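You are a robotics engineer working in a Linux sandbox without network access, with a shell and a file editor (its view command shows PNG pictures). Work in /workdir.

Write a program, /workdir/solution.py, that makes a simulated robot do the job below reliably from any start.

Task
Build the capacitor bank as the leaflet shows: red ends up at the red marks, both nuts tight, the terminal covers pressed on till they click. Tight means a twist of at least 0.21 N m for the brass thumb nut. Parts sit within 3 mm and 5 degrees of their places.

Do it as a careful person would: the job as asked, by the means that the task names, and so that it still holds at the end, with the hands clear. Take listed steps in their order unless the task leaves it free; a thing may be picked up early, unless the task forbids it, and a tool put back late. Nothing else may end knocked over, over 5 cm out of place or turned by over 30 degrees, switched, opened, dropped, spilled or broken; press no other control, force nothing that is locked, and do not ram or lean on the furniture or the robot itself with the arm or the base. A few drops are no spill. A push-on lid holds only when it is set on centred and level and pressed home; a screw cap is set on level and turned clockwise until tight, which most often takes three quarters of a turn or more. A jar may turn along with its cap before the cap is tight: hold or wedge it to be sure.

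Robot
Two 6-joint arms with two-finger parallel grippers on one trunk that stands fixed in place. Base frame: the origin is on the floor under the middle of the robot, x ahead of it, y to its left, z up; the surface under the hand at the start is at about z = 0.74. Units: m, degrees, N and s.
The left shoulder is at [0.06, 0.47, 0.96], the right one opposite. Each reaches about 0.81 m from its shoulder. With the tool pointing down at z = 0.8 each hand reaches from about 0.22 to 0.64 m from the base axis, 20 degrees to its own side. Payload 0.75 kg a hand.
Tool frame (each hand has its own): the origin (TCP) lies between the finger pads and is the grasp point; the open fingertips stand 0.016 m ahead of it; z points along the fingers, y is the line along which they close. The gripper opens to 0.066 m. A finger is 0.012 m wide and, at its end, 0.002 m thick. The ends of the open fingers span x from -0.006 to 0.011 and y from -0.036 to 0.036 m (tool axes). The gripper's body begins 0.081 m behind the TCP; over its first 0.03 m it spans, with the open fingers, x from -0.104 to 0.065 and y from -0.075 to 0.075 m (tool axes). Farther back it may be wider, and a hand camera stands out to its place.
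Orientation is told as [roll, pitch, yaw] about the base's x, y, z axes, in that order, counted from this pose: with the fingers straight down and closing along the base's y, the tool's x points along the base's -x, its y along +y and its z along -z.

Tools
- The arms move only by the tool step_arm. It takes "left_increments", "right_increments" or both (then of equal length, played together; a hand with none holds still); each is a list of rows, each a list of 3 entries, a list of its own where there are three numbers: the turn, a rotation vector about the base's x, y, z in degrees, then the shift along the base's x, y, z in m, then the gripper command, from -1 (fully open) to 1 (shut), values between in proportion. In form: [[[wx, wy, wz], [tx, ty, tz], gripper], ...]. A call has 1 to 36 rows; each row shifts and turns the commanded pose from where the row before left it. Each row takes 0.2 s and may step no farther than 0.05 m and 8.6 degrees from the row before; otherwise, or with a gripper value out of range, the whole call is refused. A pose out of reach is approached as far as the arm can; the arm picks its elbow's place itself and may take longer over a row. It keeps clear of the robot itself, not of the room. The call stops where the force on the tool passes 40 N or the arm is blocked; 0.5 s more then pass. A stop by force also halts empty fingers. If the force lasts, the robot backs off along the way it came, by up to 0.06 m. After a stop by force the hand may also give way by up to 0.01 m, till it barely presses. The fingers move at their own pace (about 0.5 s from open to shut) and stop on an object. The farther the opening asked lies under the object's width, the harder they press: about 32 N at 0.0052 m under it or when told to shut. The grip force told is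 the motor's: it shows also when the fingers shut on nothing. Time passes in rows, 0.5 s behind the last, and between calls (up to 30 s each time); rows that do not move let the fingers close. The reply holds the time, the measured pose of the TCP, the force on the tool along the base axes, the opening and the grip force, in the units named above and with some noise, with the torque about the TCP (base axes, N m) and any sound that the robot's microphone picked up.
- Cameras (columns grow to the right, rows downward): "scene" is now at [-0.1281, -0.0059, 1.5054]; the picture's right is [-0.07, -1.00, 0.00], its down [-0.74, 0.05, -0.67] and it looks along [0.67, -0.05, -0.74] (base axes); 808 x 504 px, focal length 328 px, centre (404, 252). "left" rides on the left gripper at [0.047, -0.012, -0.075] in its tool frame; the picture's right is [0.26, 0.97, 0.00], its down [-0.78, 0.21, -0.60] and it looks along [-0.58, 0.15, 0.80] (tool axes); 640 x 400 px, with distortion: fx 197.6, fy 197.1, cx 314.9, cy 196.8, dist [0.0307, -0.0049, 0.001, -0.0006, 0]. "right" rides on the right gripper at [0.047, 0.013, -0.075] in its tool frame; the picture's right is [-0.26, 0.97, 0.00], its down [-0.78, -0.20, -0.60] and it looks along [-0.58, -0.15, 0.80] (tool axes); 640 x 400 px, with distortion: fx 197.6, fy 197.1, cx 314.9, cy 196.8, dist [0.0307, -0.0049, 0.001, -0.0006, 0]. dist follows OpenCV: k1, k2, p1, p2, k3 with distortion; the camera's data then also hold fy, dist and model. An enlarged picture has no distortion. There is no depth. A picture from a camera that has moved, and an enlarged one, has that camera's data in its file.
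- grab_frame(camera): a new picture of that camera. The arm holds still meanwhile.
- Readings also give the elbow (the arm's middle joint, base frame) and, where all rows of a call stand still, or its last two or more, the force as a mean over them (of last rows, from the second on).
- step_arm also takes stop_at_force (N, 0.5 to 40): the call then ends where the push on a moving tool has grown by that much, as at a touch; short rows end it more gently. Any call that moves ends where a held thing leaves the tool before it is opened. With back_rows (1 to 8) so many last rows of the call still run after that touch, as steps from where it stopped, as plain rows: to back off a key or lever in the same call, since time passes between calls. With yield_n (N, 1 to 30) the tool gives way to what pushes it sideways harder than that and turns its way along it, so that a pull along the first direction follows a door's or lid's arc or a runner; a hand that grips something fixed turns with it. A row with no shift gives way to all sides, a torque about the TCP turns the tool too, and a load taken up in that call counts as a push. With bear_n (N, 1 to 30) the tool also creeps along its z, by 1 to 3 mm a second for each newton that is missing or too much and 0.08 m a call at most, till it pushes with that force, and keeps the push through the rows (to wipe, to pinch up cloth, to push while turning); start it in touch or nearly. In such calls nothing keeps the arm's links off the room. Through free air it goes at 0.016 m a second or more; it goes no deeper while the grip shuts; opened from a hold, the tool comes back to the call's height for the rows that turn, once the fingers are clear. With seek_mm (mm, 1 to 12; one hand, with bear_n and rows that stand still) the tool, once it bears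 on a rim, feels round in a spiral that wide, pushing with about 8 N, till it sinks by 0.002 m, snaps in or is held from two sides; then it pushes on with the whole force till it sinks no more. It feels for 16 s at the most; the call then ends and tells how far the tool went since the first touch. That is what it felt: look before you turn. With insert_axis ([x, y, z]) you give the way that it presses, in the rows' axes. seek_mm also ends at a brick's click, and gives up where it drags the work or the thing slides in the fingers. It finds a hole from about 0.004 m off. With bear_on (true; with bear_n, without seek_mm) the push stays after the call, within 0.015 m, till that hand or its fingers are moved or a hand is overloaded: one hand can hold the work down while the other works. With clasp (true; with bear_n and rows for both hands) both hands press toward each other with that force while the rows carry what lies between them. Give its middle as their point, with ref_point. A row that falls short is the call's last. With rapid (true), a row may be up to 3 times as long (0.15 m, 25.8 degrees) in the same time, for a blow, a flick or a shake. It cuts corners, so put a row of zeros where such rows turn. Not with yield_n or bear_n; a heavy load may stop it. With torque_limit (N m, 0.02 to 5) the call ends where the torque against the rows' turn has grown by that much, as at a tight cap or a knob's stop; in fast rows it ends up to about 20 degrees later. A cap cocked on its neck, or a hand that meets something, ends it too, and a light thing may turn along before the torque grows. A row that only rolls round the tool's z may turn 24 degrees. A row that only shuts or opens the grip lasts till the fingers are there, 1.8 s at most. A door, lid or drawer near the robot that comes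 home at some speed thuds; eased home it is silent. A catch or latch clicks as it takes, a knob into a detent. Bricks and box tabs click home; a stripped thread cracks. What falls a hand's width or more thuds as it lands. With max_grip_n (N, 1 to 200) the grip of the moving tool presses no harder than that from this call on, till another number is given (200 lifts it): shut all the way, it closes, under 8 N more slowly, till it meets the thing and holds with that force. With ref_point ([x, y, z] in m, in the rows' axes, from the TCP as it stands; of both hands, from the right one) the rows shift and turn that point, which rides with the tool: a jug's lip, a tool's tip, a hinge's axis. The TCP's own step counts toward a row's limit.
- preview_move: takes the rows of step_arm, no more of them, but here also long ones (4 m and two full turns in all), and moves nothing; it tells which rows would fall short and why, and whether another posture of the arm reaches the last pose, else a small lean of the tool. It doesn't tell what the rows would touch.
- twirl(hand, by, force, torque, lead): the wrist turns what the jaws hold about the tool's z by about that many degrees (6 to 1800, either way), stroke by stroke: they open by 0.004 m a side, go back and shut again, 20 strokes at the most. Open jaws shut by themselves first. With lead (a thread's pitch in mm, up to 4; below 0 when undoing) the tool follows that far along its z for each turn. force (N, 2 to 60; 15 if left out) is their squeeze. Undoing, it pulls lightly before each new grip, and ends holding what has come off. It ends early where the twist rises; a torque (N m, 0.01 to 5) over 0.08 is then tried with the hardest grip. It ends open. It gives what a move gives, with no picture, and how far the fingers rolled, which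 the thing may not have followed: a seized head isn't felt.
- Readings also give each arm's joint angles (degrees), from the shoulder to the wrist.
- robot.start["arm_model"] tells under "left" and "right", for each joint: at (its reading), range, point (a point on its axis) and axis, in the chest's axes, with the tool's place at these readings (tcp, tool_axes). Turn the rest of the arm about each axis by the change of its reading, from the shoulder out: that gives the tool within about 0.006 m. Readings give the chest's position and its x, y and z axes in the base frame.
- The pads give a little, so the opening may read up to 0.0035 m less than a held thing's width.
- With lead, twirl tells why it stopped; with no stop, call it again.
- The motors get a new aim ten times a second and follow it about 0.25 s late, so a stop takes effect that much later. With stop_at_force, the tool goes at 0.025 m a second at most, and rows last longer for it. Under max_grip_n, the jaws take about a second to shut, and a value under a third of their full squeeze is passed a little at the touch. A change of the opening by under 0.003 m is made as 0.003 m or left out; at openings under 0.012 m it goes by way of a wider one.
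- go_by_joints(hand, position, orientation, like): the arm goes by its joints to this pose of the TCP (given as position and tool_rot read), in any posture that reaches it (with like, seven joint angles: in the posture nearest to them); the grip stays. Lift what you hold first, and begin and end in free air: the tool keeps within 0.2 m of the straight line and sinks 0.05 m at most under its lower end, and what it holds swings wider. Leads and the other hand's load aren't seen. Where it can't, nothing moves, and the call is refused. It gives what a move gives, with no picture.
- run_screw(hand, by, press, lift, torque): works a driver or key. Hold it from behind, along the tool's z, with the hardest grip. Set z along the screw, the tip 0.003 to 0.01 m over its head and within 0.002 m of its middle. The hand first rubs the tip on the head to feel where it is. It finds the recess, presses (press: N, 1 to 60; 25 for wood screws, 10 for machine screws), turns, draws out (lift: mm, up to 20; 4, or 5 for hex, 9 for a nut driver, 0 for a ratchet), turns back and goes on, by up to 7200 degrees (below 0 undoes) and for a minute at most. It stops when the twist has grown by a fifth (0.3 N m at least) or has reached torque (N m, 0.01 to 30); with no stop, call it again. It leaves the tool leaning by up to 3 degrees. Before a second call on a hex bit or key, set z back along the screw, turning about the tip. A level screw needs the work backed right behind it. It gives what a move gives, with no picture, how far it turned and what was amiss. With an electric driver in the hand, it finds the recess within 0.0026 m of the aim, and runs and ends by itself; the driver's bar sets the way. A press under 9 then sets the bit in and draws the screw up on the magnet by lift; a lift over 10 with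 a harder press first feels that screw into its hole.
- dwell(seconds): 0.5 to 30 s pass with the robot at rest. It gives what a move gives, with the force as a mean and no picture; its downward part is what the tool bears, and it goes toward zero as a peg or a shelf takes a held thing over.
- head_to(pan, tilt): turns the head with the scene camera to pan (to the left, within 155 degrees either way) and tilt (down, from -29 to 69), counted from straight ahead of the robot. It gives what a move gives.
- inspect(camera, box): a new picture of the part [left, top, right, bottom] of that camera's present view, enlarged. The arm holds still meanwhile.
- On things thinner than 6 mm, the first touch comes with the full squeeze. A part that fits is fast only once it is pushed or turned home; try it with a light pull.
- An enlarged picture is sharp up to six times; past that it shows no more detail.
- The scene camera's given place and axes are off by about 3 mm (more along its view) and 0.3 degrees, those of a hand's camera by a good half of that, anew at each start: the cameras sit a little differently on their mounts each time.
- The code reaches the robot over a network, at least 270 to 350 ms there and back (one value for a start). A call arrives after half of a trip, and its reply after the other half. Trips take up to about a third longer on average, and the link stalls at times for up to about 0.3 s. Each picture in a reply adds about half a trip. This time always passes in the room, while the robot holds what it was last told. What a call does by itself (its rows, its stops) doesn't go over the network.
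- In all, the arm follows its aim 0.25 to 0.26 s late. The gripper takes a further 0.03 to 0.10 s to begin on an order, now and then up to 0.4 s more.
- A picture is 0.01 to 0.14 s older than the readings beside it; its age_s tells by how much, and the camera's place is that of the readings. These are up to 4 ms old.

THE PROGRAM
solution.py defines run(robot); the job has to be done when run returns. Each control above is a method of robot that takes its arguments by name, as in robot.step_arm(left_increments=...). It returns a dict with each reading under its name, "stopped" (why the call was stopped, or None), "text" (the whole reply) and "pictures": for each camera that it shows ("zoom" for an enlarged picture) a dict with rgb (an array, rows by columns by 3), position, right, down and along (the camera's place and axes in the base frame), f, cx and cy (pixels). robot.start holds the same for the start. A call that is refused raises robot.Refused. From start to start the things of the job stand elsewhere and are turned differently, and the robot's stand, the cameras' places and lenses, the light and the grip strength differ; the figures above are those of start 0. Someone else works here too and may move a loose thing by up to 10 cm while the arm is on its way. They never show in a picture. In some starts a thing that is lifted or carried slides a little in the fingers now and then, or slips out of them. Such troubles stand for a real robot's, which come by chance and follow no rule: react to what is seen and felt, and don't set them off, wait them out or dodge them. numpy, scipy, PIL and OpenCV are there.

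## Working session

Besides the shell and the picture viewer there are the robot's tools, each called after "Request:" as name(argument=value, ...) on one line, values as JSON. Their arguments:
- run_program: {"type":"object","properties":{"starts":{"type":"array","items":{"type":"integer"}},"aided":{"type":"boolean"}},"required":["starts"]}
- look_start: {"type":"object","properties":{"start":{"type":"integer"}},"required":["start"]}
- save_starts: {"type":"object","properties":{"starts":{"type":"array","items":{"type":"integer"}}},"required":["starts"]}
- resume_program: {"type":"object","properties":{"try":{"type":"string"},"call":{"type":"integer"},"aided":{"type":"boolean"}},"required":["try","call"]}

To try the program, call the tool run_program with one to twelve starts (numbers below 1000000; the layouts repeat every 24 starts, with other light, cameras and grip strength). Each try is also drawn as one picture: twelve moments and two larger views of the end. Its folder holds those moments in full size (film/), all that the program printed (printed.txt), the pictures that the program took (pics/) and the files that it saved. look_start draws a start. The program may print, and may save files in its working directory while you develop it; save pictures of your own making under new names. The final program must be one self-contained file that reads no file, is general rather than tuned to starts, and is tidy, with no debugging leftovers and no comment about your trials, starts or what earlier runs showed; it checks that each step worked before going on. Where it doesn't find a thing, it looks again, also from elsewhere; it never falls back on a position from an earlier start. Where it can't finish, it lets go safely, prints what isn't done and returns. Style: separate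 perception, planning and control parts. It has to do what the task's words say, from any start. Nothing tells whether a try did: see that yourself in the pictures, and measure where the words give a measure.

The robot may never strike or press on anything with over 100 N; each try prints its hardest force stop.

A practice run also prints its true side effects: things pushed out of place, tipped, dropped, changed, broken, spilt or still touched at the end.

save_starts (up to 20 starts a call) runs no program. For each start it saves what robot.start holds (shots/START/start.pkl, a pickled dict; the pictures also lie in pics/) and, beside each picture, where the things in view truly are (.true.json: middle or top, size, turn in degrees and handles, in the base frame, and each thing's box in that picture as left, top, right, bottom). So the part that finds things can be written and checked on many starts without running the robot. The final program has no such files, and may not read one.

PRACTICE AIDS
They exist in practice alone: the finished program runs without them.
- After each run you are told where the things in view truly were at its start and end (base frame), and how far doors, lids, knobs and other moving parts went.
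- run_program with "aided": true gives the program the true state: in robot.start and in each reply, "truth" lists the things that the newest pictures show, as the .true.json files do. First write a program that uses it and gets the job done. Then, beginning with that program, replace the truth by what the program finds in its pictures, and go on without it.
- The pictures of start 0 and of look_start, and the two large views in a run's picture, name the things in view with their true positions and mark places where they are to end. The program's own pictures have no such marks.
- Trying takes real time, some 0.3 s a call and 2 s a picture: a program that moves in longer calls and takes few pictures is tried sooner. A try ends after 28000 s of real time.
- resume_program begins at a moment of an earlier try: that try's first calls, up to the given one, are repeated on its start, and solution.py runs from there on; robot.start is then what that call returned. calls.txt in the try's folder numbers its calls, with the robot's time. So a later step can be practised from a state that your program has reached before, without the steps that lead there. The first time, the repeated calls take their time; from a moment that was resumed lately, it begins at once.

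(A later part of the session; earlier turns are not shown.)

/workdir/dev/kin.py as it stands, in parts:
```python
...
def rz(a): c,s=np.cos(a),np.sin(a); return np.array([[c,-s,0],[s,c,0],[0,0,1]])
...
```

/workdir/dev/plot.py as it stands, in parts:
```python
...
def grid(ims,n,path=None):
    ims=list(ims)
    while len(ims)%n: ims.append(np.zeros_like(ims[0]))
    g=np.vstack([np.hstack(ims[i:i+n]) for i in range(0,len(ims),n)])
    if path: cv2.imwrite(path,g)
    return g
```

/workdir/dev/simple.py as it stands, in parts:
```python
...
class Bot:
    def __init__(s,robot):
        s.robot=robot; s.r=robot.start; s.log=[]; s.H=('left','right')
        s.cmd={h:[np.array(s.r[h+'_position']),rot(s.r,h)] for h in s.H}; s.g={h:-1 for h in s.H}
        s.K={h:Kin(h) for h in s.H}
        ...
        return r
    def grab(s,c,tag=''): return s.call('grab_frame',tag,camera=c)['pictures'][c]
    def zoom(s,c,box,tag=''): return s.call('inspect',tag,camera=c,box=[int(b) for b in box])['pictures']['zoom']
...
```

View /workdir/dev/g1.png

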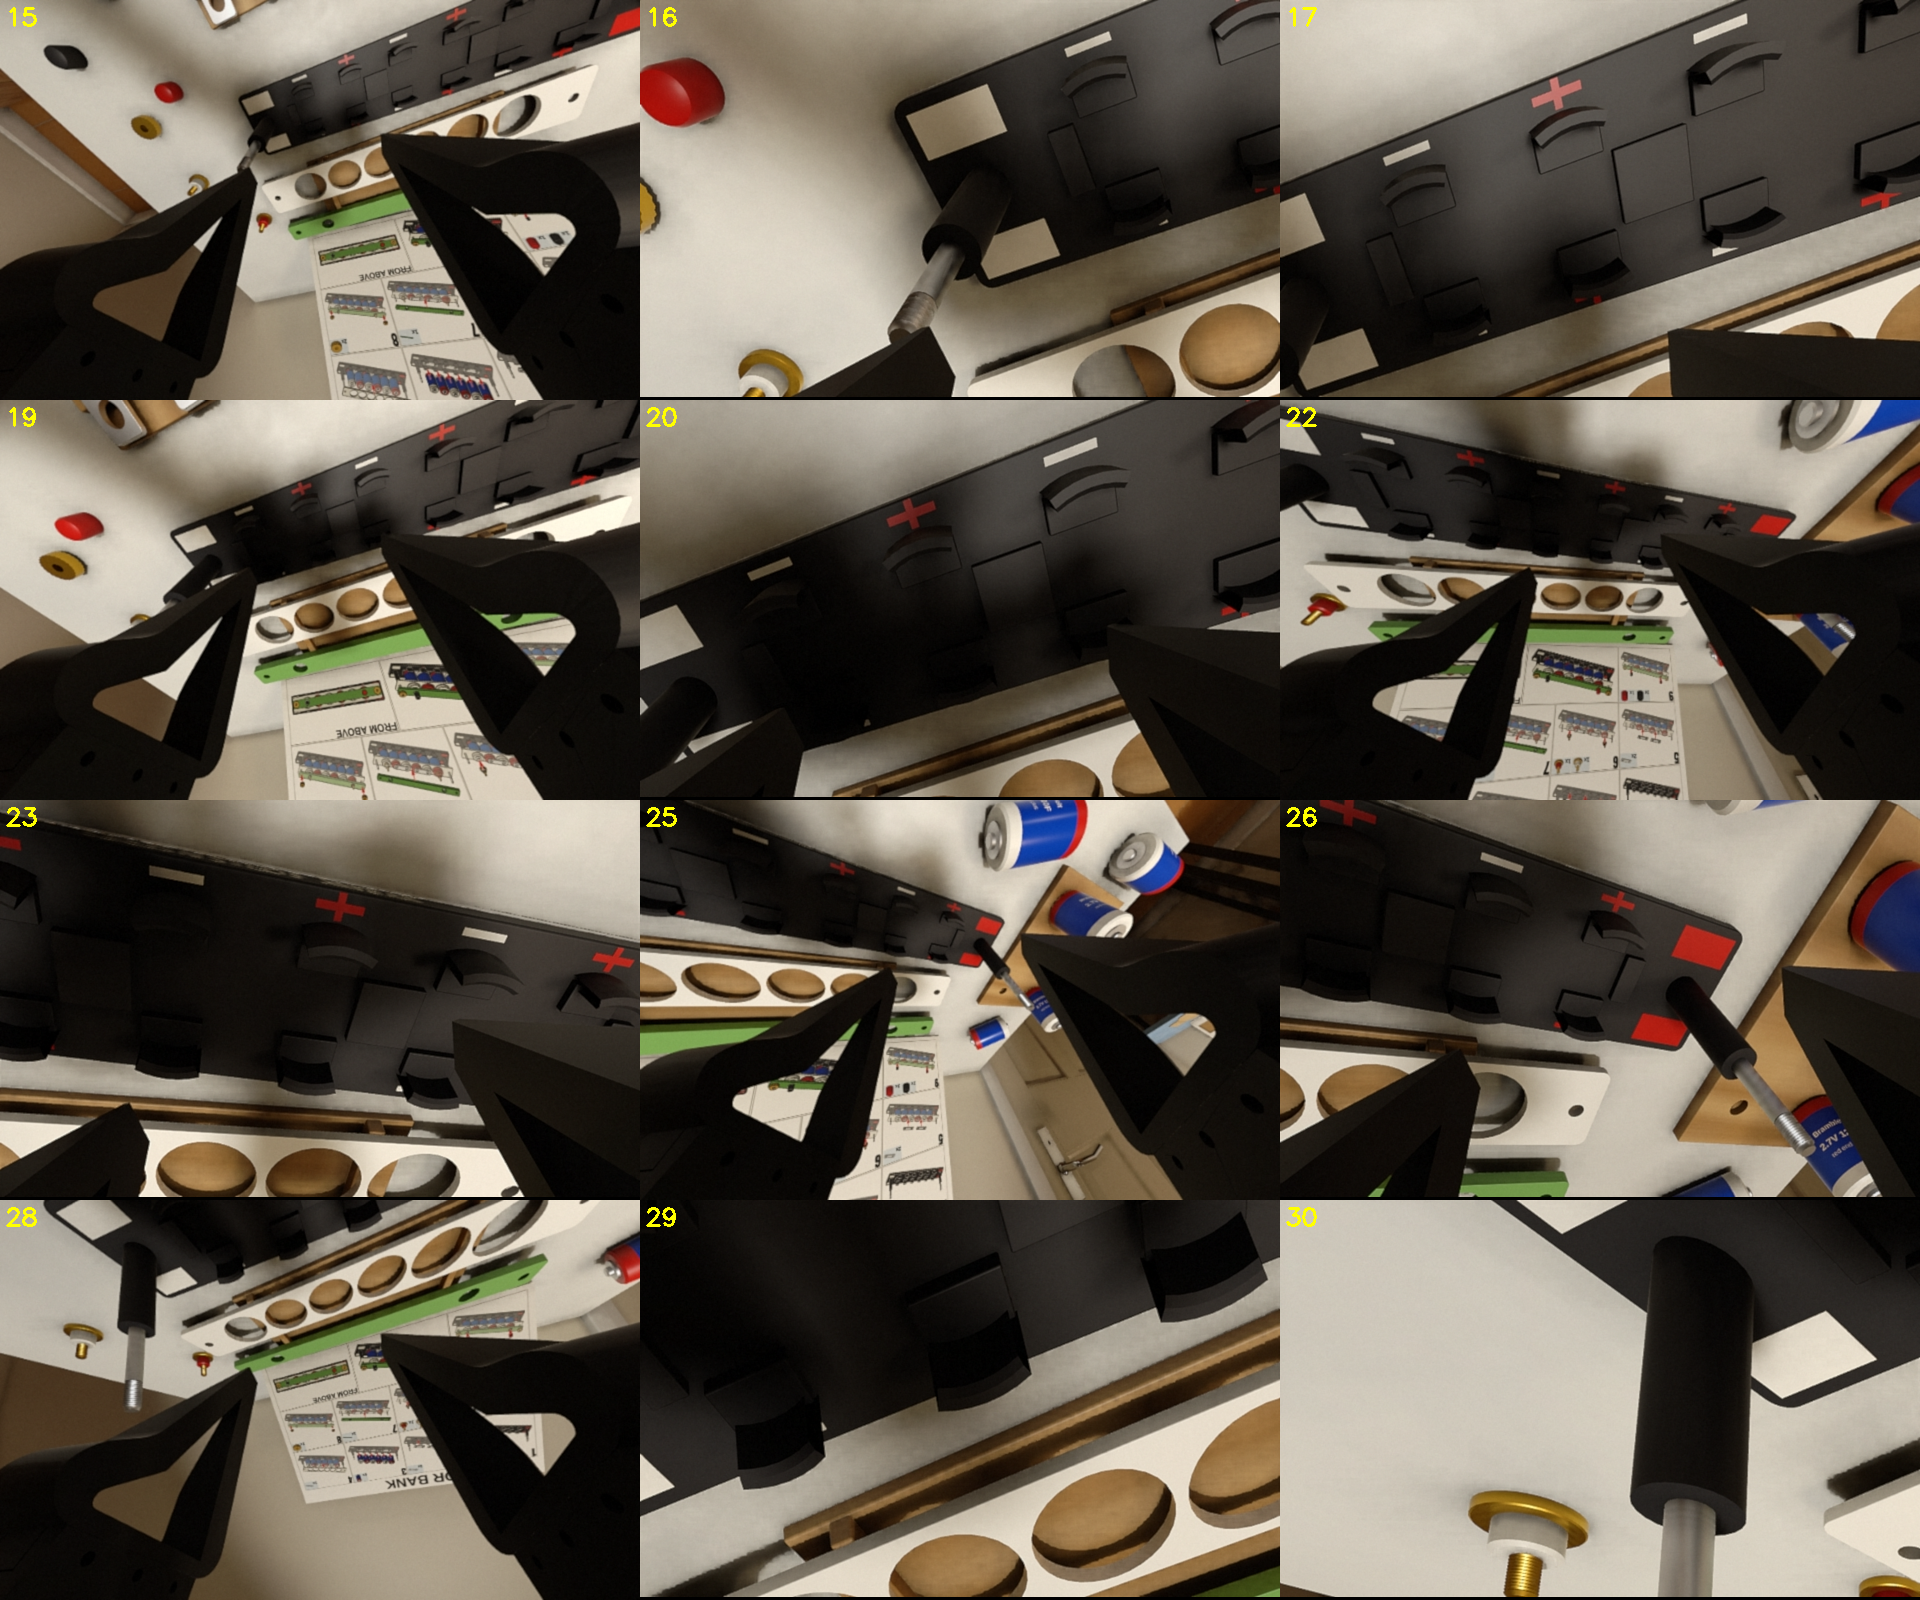

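View /workdir/dev/g2.png

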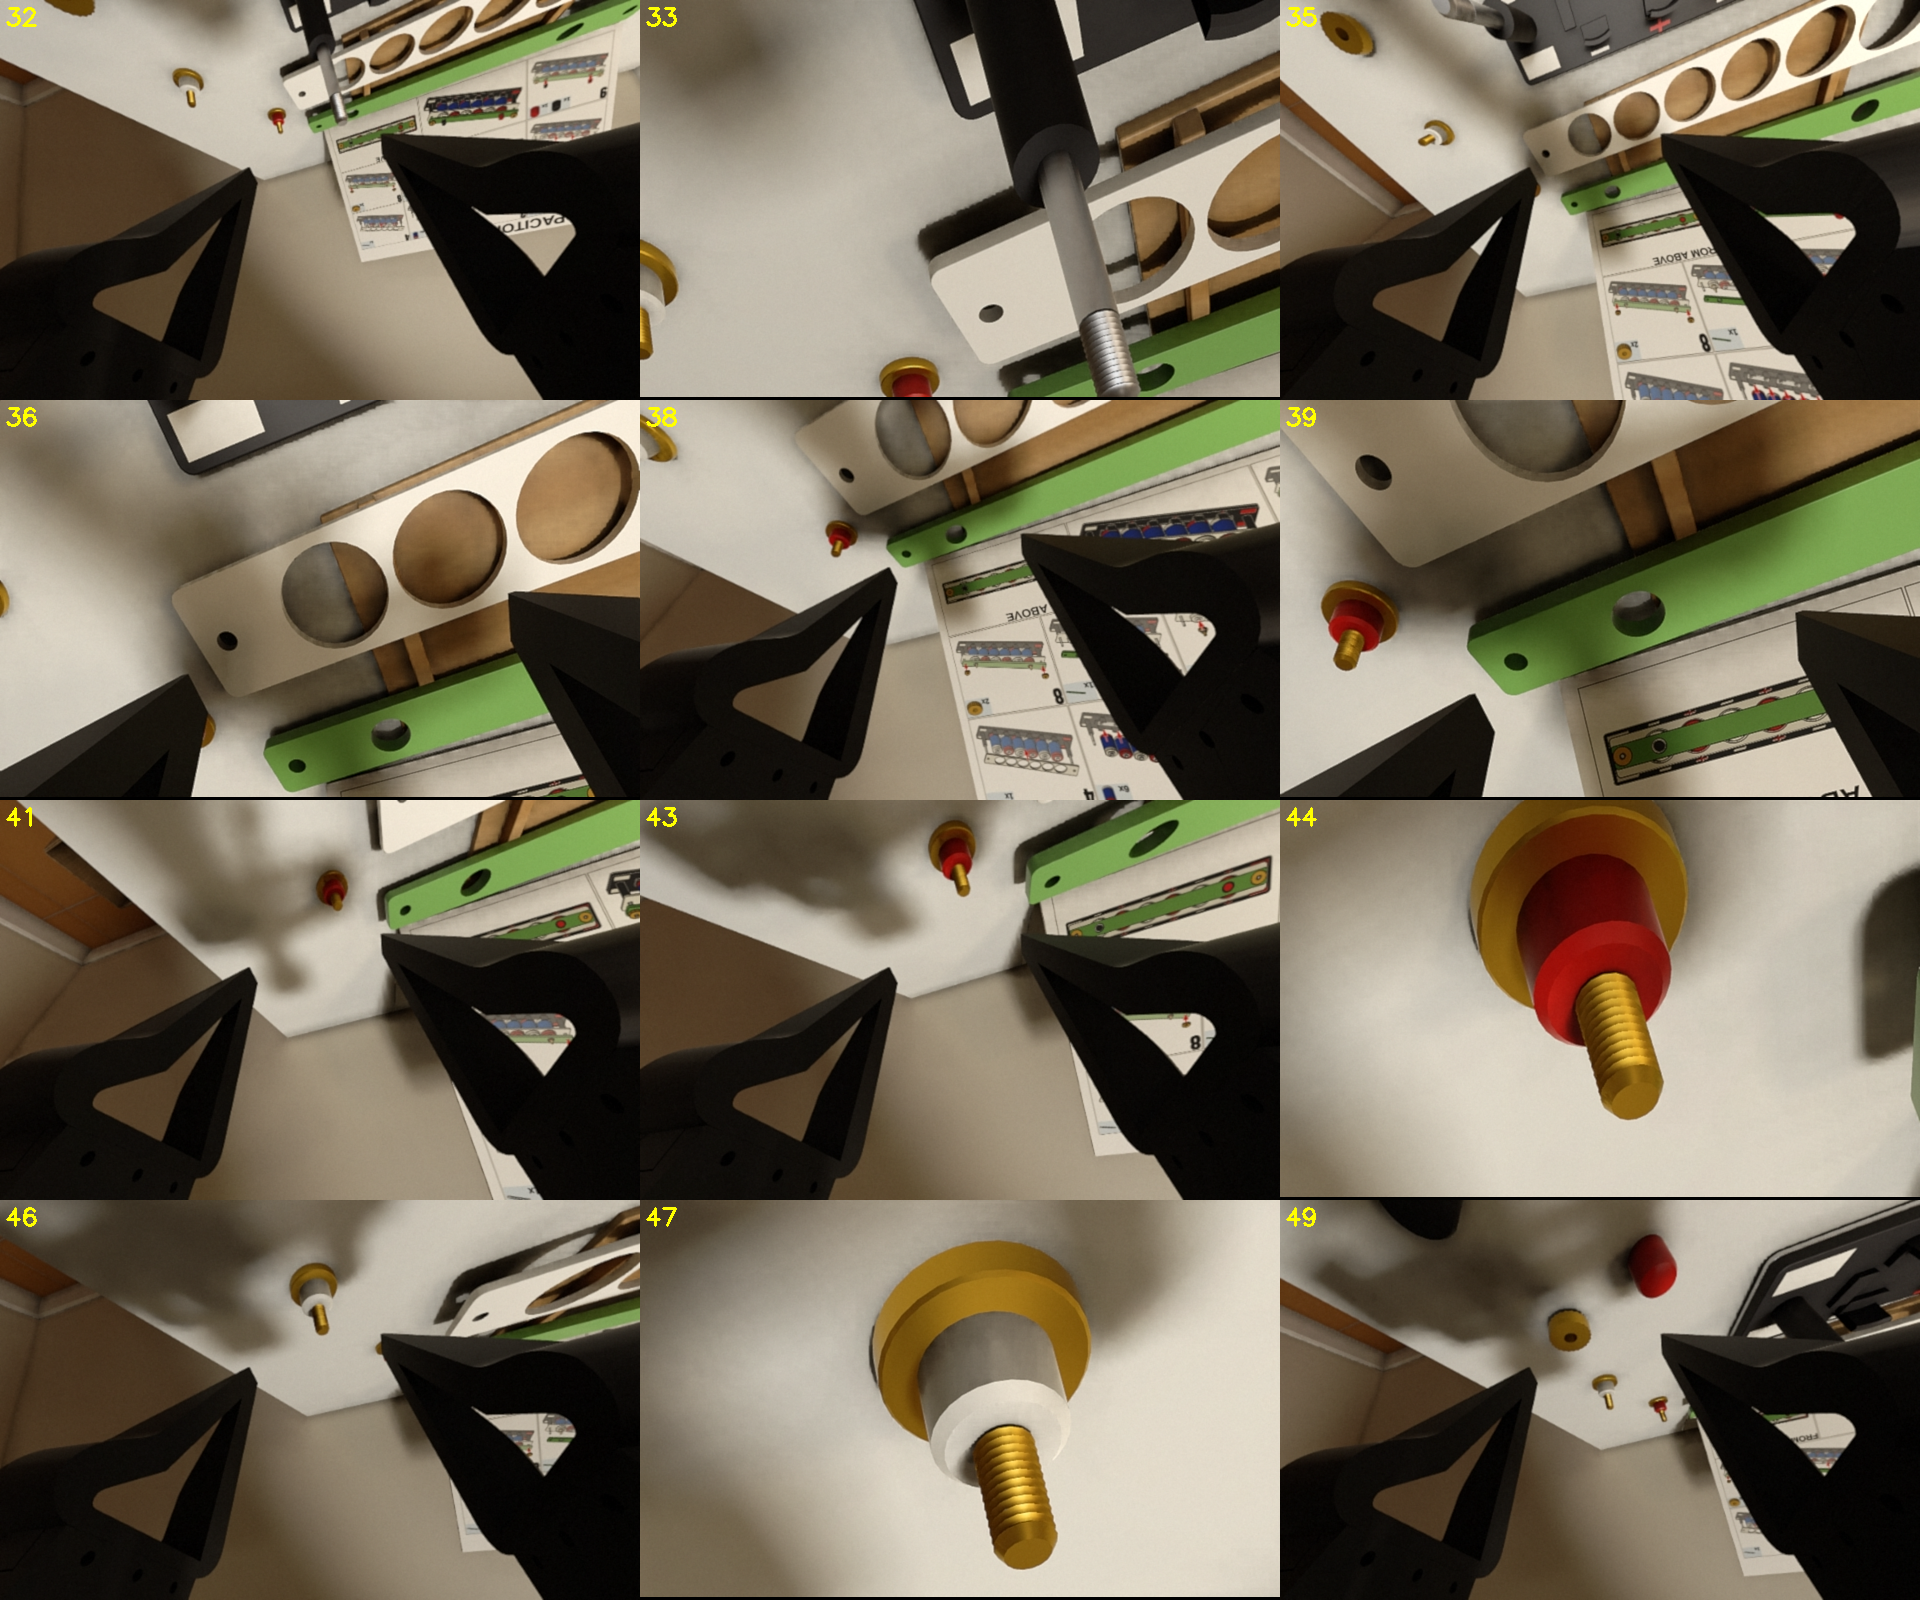

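View /workdir/dev/g3.png

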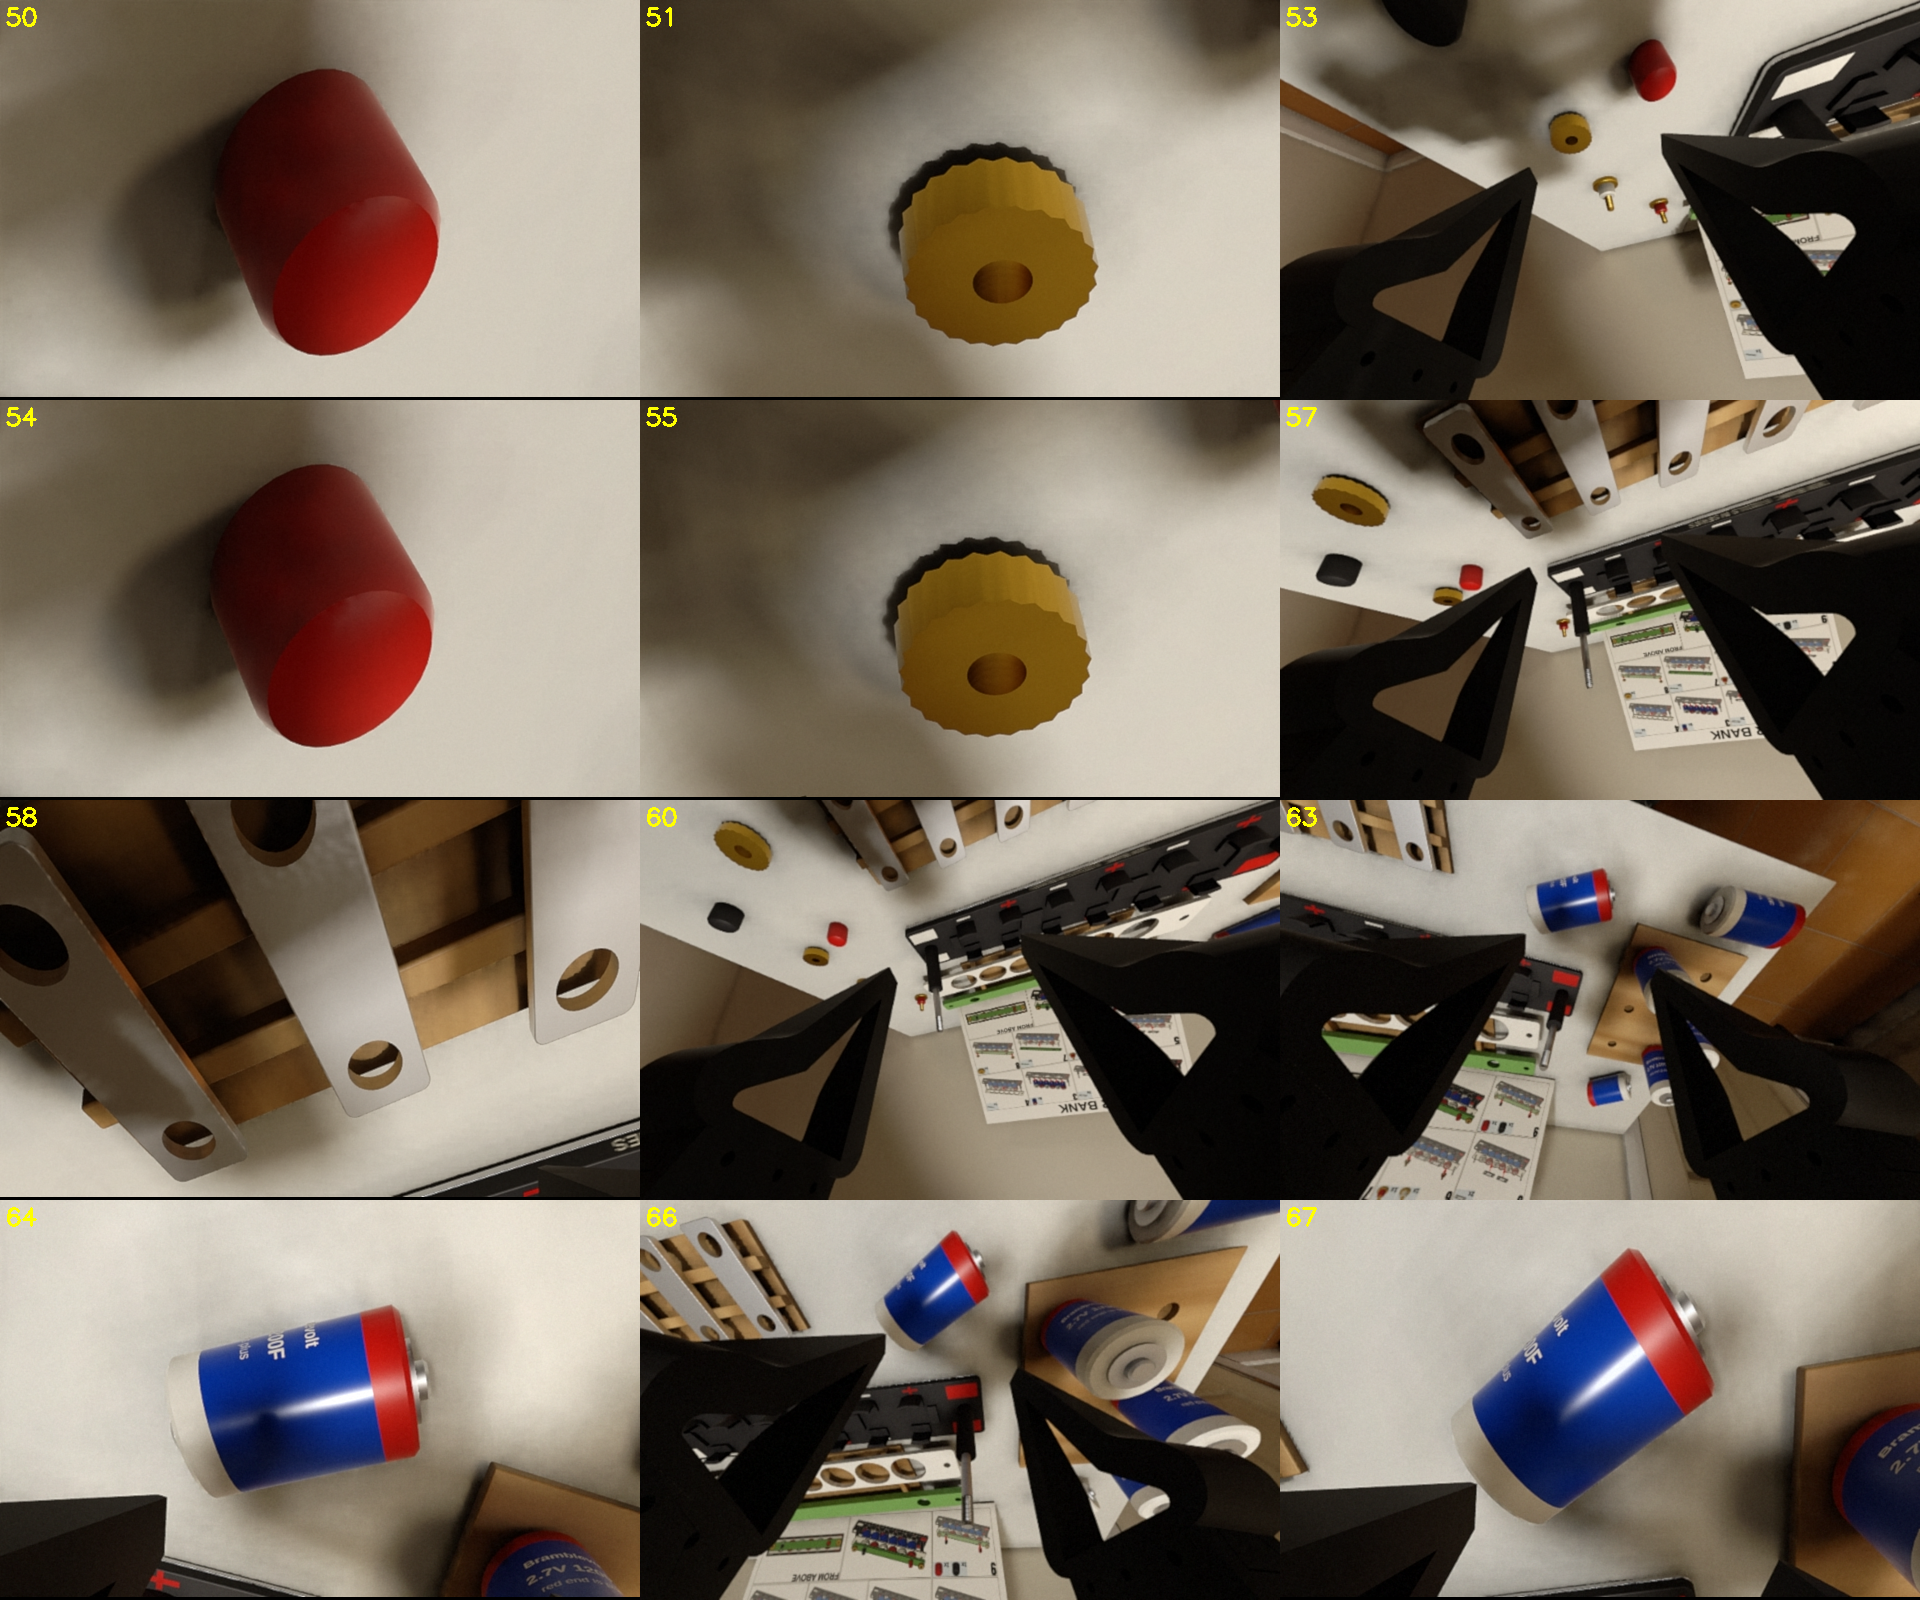

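```bash
cd /workdir; cat > dev/vis0.py <<'EOF'
import numpy as np, cv2, pickle
from scipy.spatial.transform import Rotation as Rot
class V:
    def __init__(s,p):
        s.rgb=p['rgb']; s.c=np.array(p['position'],float); R=np.array([p['right'],p['down'],p['along']],float).T
        s.R=Rot.from_matrix(R).as_matrix(); s.f=np.array([p['f'],p.get('fy',p['f'])]); s.c0=np.array([p['cx'],p['cy']]); s.d=p.get('dist')
    def proj(s,P):
        X=(np.asarray(P)-s.c)@s.R; x=X[...,:2]/X[...,2:]
        if s.d is not None:
            k1,k2,p1,p2,k3=s.d; r=(x**2).sum(-1); a,b=x[...,0],x[...,1]; g=1+k1*r+k2*r*r
            x=np.stack([a*g+2*p1*a*b+p2*(r+2*a*a),b*g+p1*(r+2*b*b)+2*p2*a*b],-1)
        return x*s.f+s.c0
    def ray(s,uv):
        x=(np.array(uv,float)-s.c0)/s.f
        if s.d is not None: x=cv2.undistortPoints(x.reshape(-1,1,2),np.eye(3),np.array(s.d)).reshape(x.shape)
        d=np.concatenate([x,np.ones(x.shape[:-1]+(1,))],-1)@s.R.T
        return d/np.linalg.norm(d,axis=-1,keepdims=True)
    def hit(s,uv,z): d=s.ray(uv); return s.c+d*((z-s.c[2])/d[...,2:])
def rect(v,o,a,b,ra,rb,res=0.0002,gamma=1.0,step=0.01):
    A=np.arange(ra[0],ra[1],res); B=np.arange(rb[0],rb[1],res)
    P=np.array(o)+A[None,:,None]*np.array(a)+B[:,None,None]*np.array(b)
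    uv=v.proj(P).astype(np.float32); im=cv2.remap(v.rgb,uv[...,0],uv[...,1],cv2.INTER_CUBIC)
    im=np.ascontiguousarray((255*(im/255.)**gamma).astype(np.uint8)[:,:,::-1]); ov=im.copy()
    for x in np.arange(np.ceil(ra[0]/step),ra[1]/step)*step:
        i=int(round((x-ra[0])/res)); cv2.line(ov,(i,0),(i,len(B)),(255,255,0)); cv2.putText(im,'%d'%round(x*1e3),(i-10,12),0,0.4,(0,0,255))
    for y in np.arange(np.ceil(rb[0]/step),rb[1]/step)*step:
        i=int(round((y-rb[0])/res)); cv2.line(ov,(0,i),(len(A),i),(255,255,0)); cv2.putText(im,'%d'%round(y*1e3),(0,i+4),0,0.4,(0,0,255))
    return cv2.addWeighted(im,0.75,ov,0.25,0)
def load(run):
    L=pickle.load(open(f'/workdir/runs/{run}/log.pkl','rb'))
    return L,{i:V(list(l[3]['pictures'].values())[0]) for i,l in enumerate(L) if l[3].get('pictures')}
EOF
python3 - <<'EOF'
import sys; sys.path.insert(0,'/workdir/dev')
from vis0 import *
L,W=load('005_start0')
a=rect(W[4],[0,0,0.751],[0,-1,0],[-1,0,0],(-0.08,0.37),(-0.53,-0.41),0.00025,0.6)
b=rect(W[7],[0,0,0.762],[0,-1,0],[-1,0,0],(-0.08,0.37),(-0.68,-0.52),0.00025,1)
cv2.imwrite('/workdir/dev/a.png',np.vstack([b,a]))
EOF
```

```text
(no output)
```

View /workdir/dev/a.png

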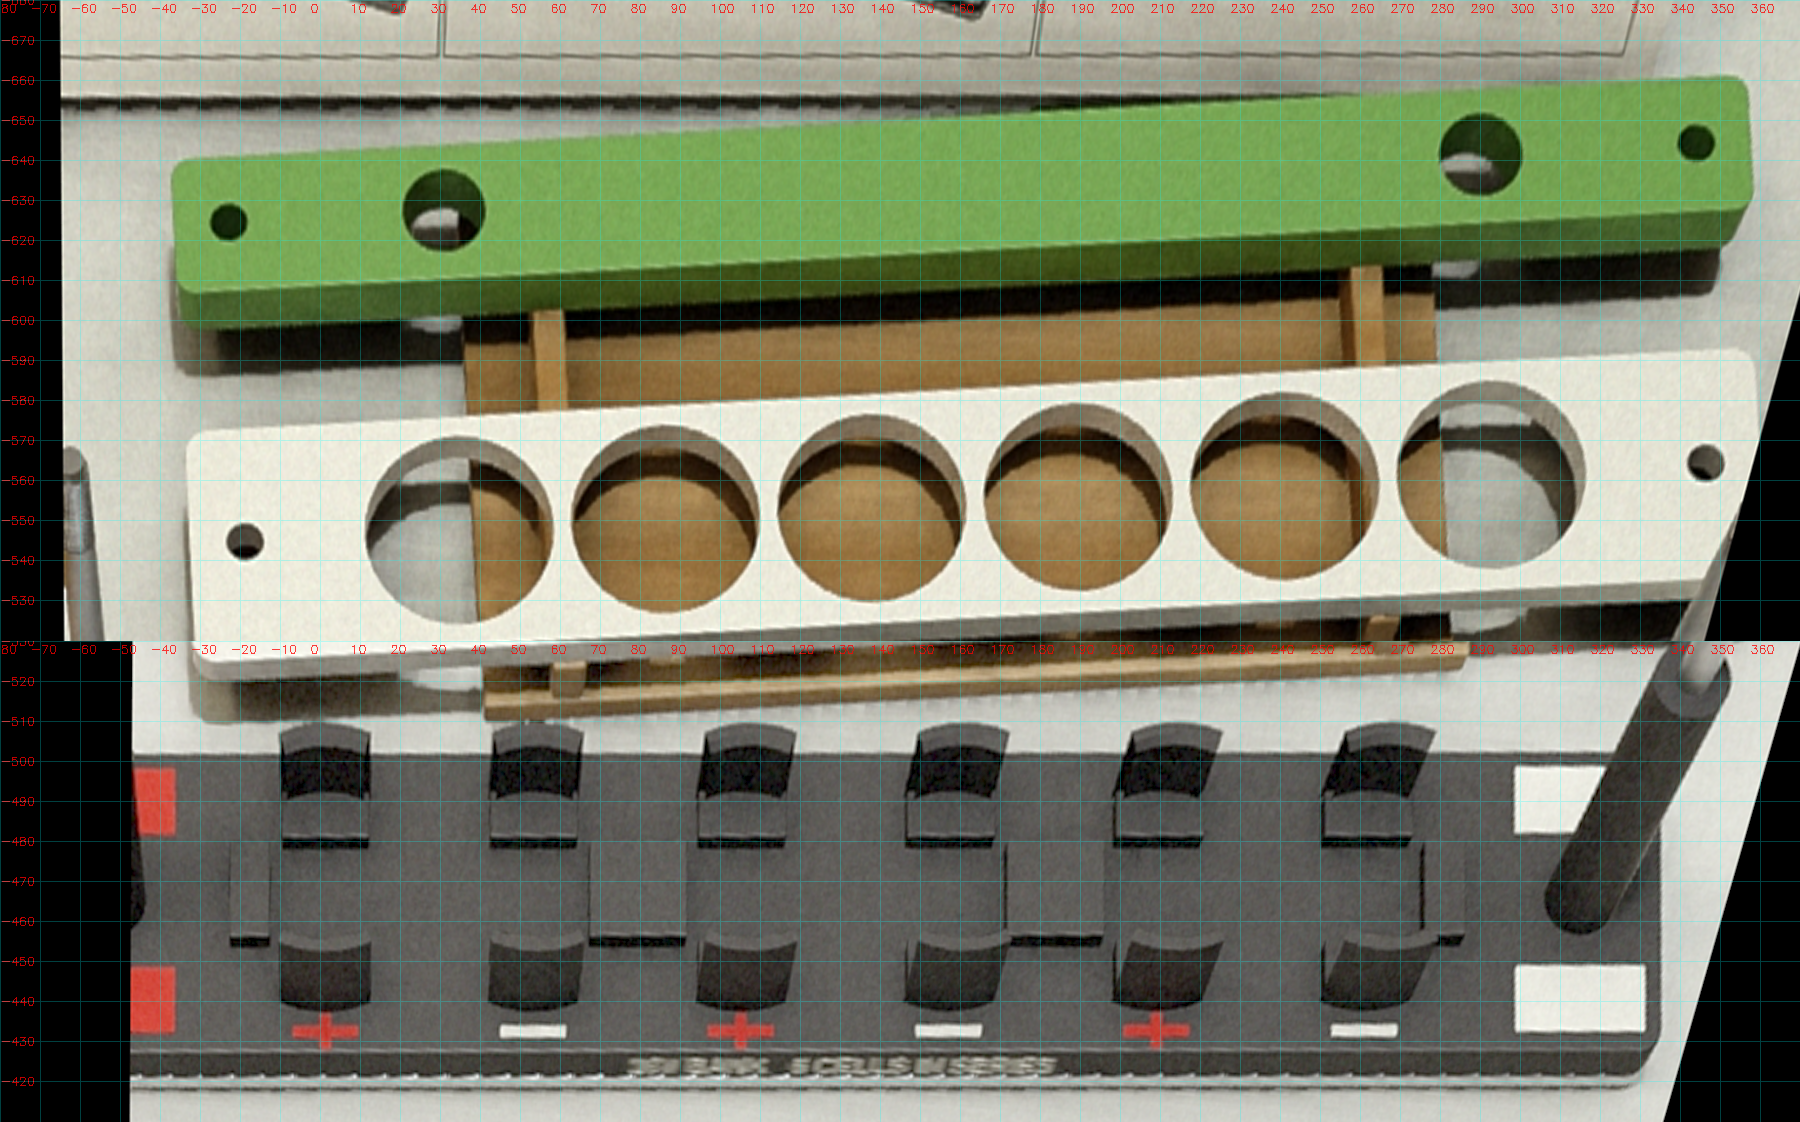

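```bash
cd /workdir; cat > dev/ov0.py <<'EOF'
import sys; sys.path.insert(0,'/workdir/dev')
from vis0 import *; from plot import grid; from kin import *
L,W=load('005_start0')
def circ(c,r,n=40): t=np.linspace(0,2*np.pi,n); return np.array(c)+r*np.c_[np.cos(t),np.sin(t),0*t]
def box(c,a,b,yaw=0): return np.array(c)+np.array([[-a,-b,0],[a,-b,0],[a,b,0],[-a,b,0],[-a,-b,0]])@rz(np.radians(yaw)).T
C=[]
H=np.array([0.474,-0.131,0.751])
C.append(box(H,0.0375,0.204))
for sx in(-1,1):
    for sy in(-1,1): C.append(box(H+[sx*0.0248,sy*0.1835,0],0.0083,0.0165))
    for k in range(6): C.append(box(H+[sx*0.033,0.13-0.052*k,0],0.0016,0.008))
S=np.array([0.564,-0.163,0.762]); C.append(box(S,0.029,0.198,3))
for k in range(6): C.append(circ(S+rz(np.radians(3))@[0,0.13-0.052*k,0],0.0235))
C.append(box([0.641,-0.159,0.766],0.017,0.198,3))
for c,y in [([0.329,-0.099],3),([0.331,-0.151],0),([0.332,-0.203],2),([0.334,-0.255],4),([0.336,-0.307],1)]: C.append(box(c+[0.759],0.039,0.012,y))
for c in [(0.621,-0.399),(0.519,-0.456)]: C.append(circ(c+(0.744,),0.014))
C.append(circ((0.406,-0.404,0.762),0.01))
for c in [(0.471,0.228),(0.395,0.152),(0.547,0.228)]: C.append(circ(c+(0.828,),0.023))
ims=[]
for i in (15,19,22,25,28,35,38,57,60,63,66,75):
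    v=W[i]; im=np.ascontiguousarray(v.rgb[:,:,::-1])
    for P in C:
        P=np.concatenate([np.linspace(a,b,6) for a,b in zip(P[:-1],P[1:])])
        ok=(P-v.c)@v.R[:,2]>0.35*np.linalg.norm(P-v.c,axis=1); uv=v.proj(P)
        for k in range(len(P)-1):
            if ok[k] and ok[k+1]: cv2.line(im,tuple(np.round(uv[k]*8).astype(int)),tuple(np.round(uv[k+1]*8).astype(int)),(255,255,0),1,cv2.LINE_AA,3)
    cv2.putText(im,str(i),(5,25),0,0.8,(0,255,255),2); ims.append(im)
grid(ims,3,'/workdir/dev/a.png')
EOF
python3 dev/ov0.py
```

```text
(no output)
```

View /workdir/dev/a.png

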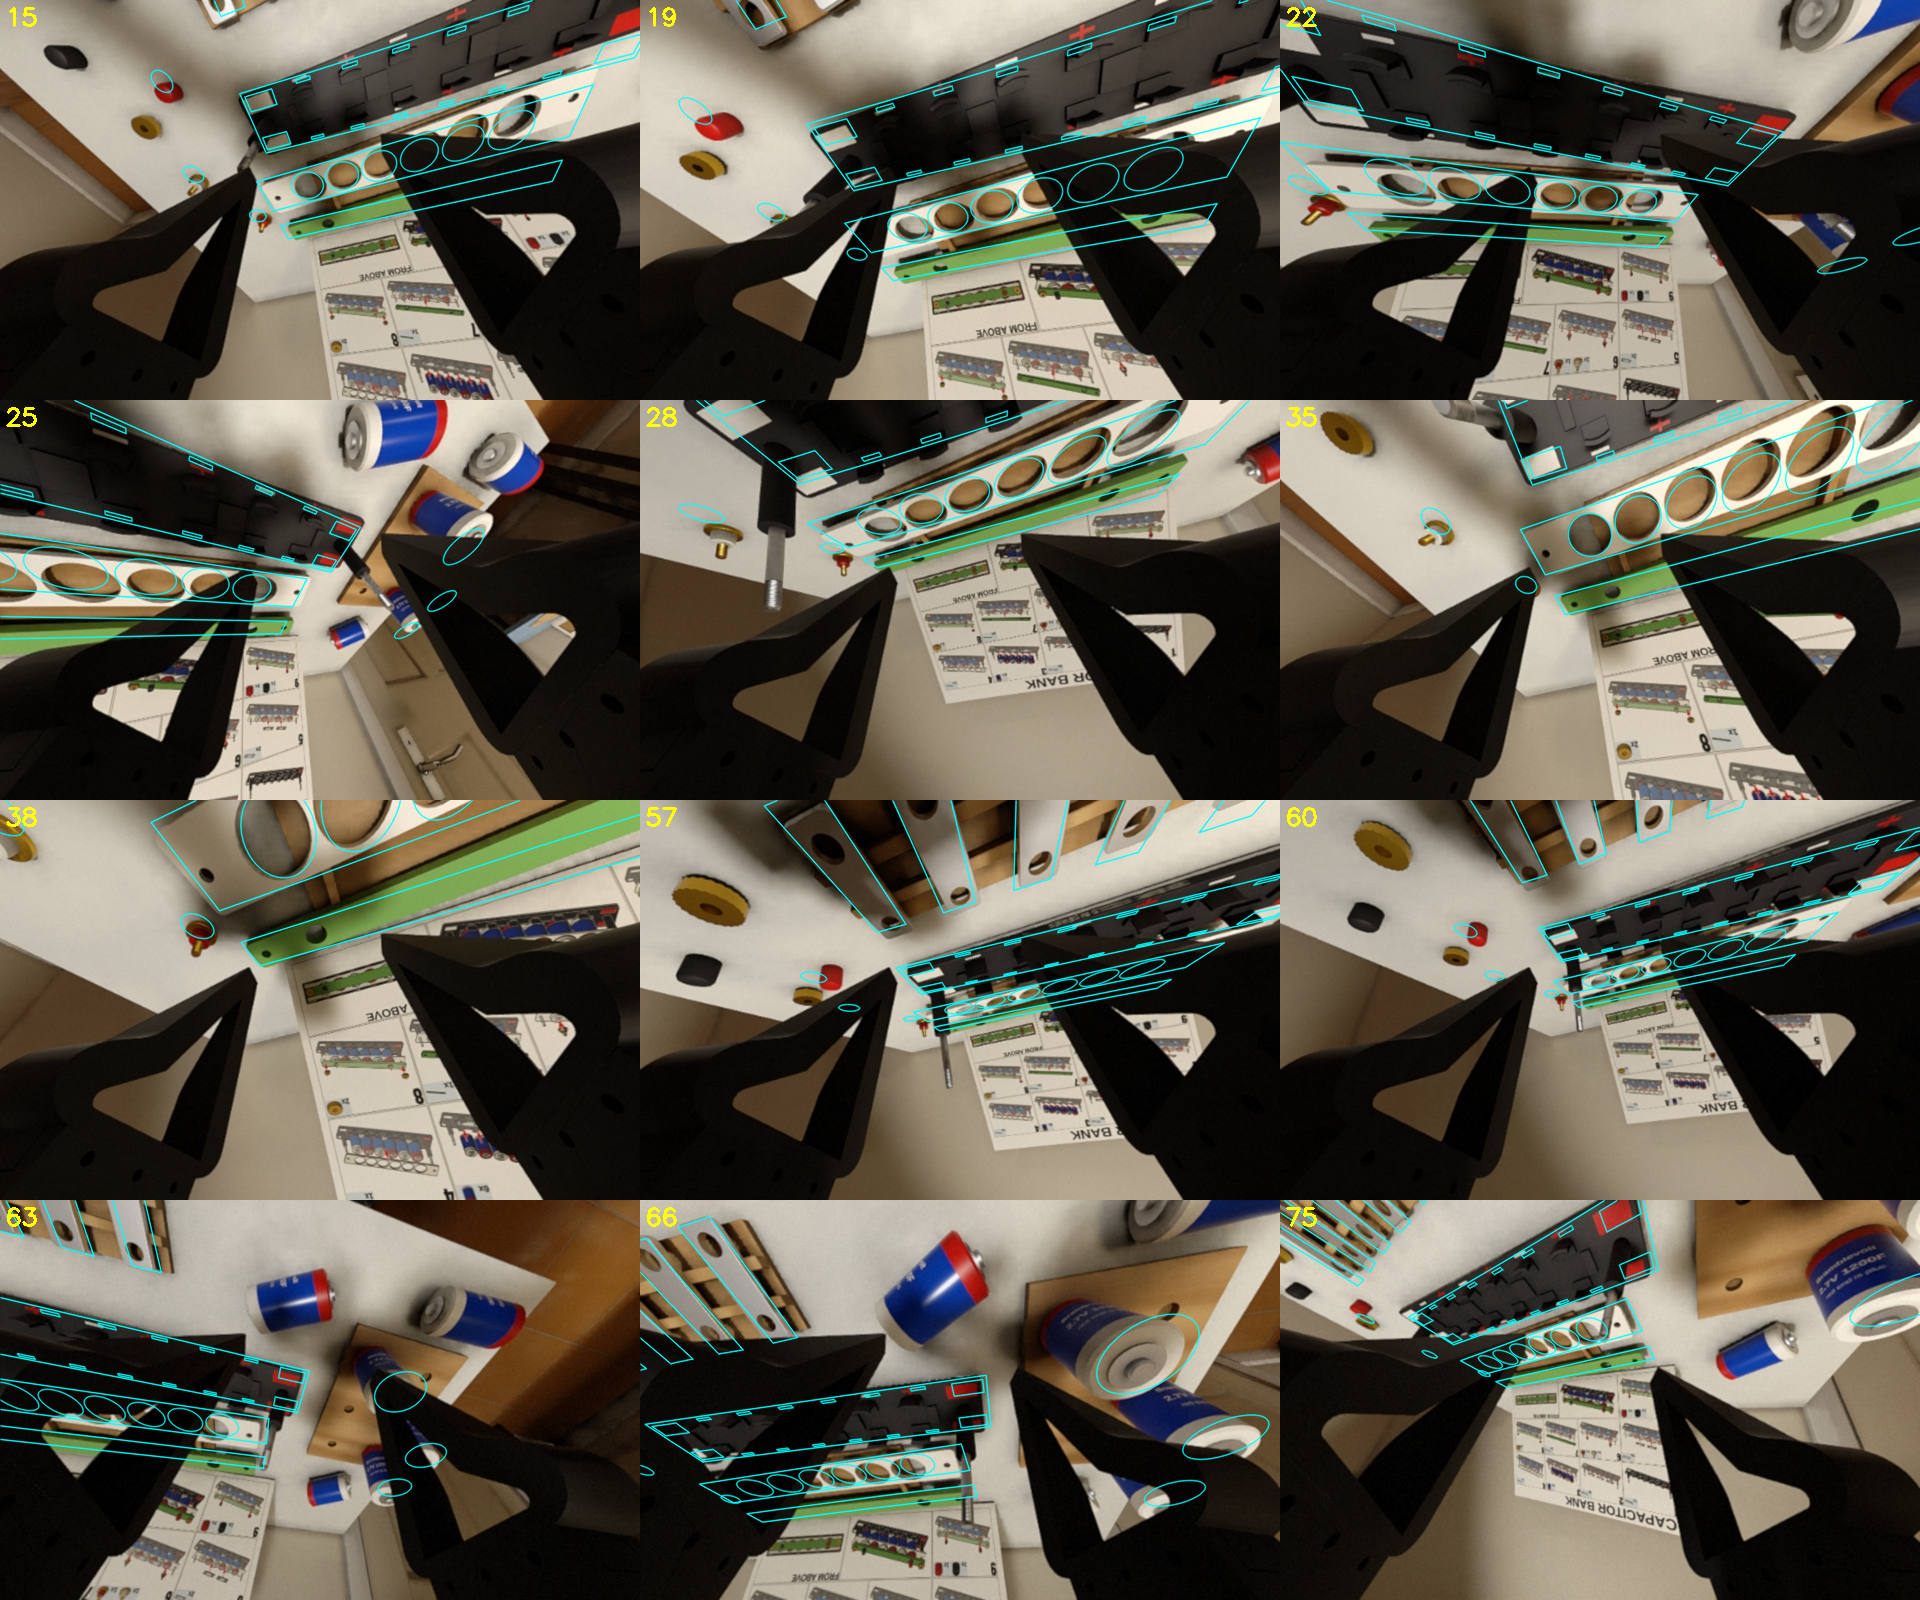

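```bash
cd /workdir; python3 - <<'EOF'
import sys; sys.path.insert(0,'/workdir/dev')
from vis0 import *; from plot import grid
L,W=load('005_start0')
ims=[cv2.resize(W[i].rgb[:,:,::-1],(640,400)) for i in (70,73,76,12,13,3)]
grid(ims,3,'/workdir/dev/a.png')
EOF
```

```text
(no output)
```

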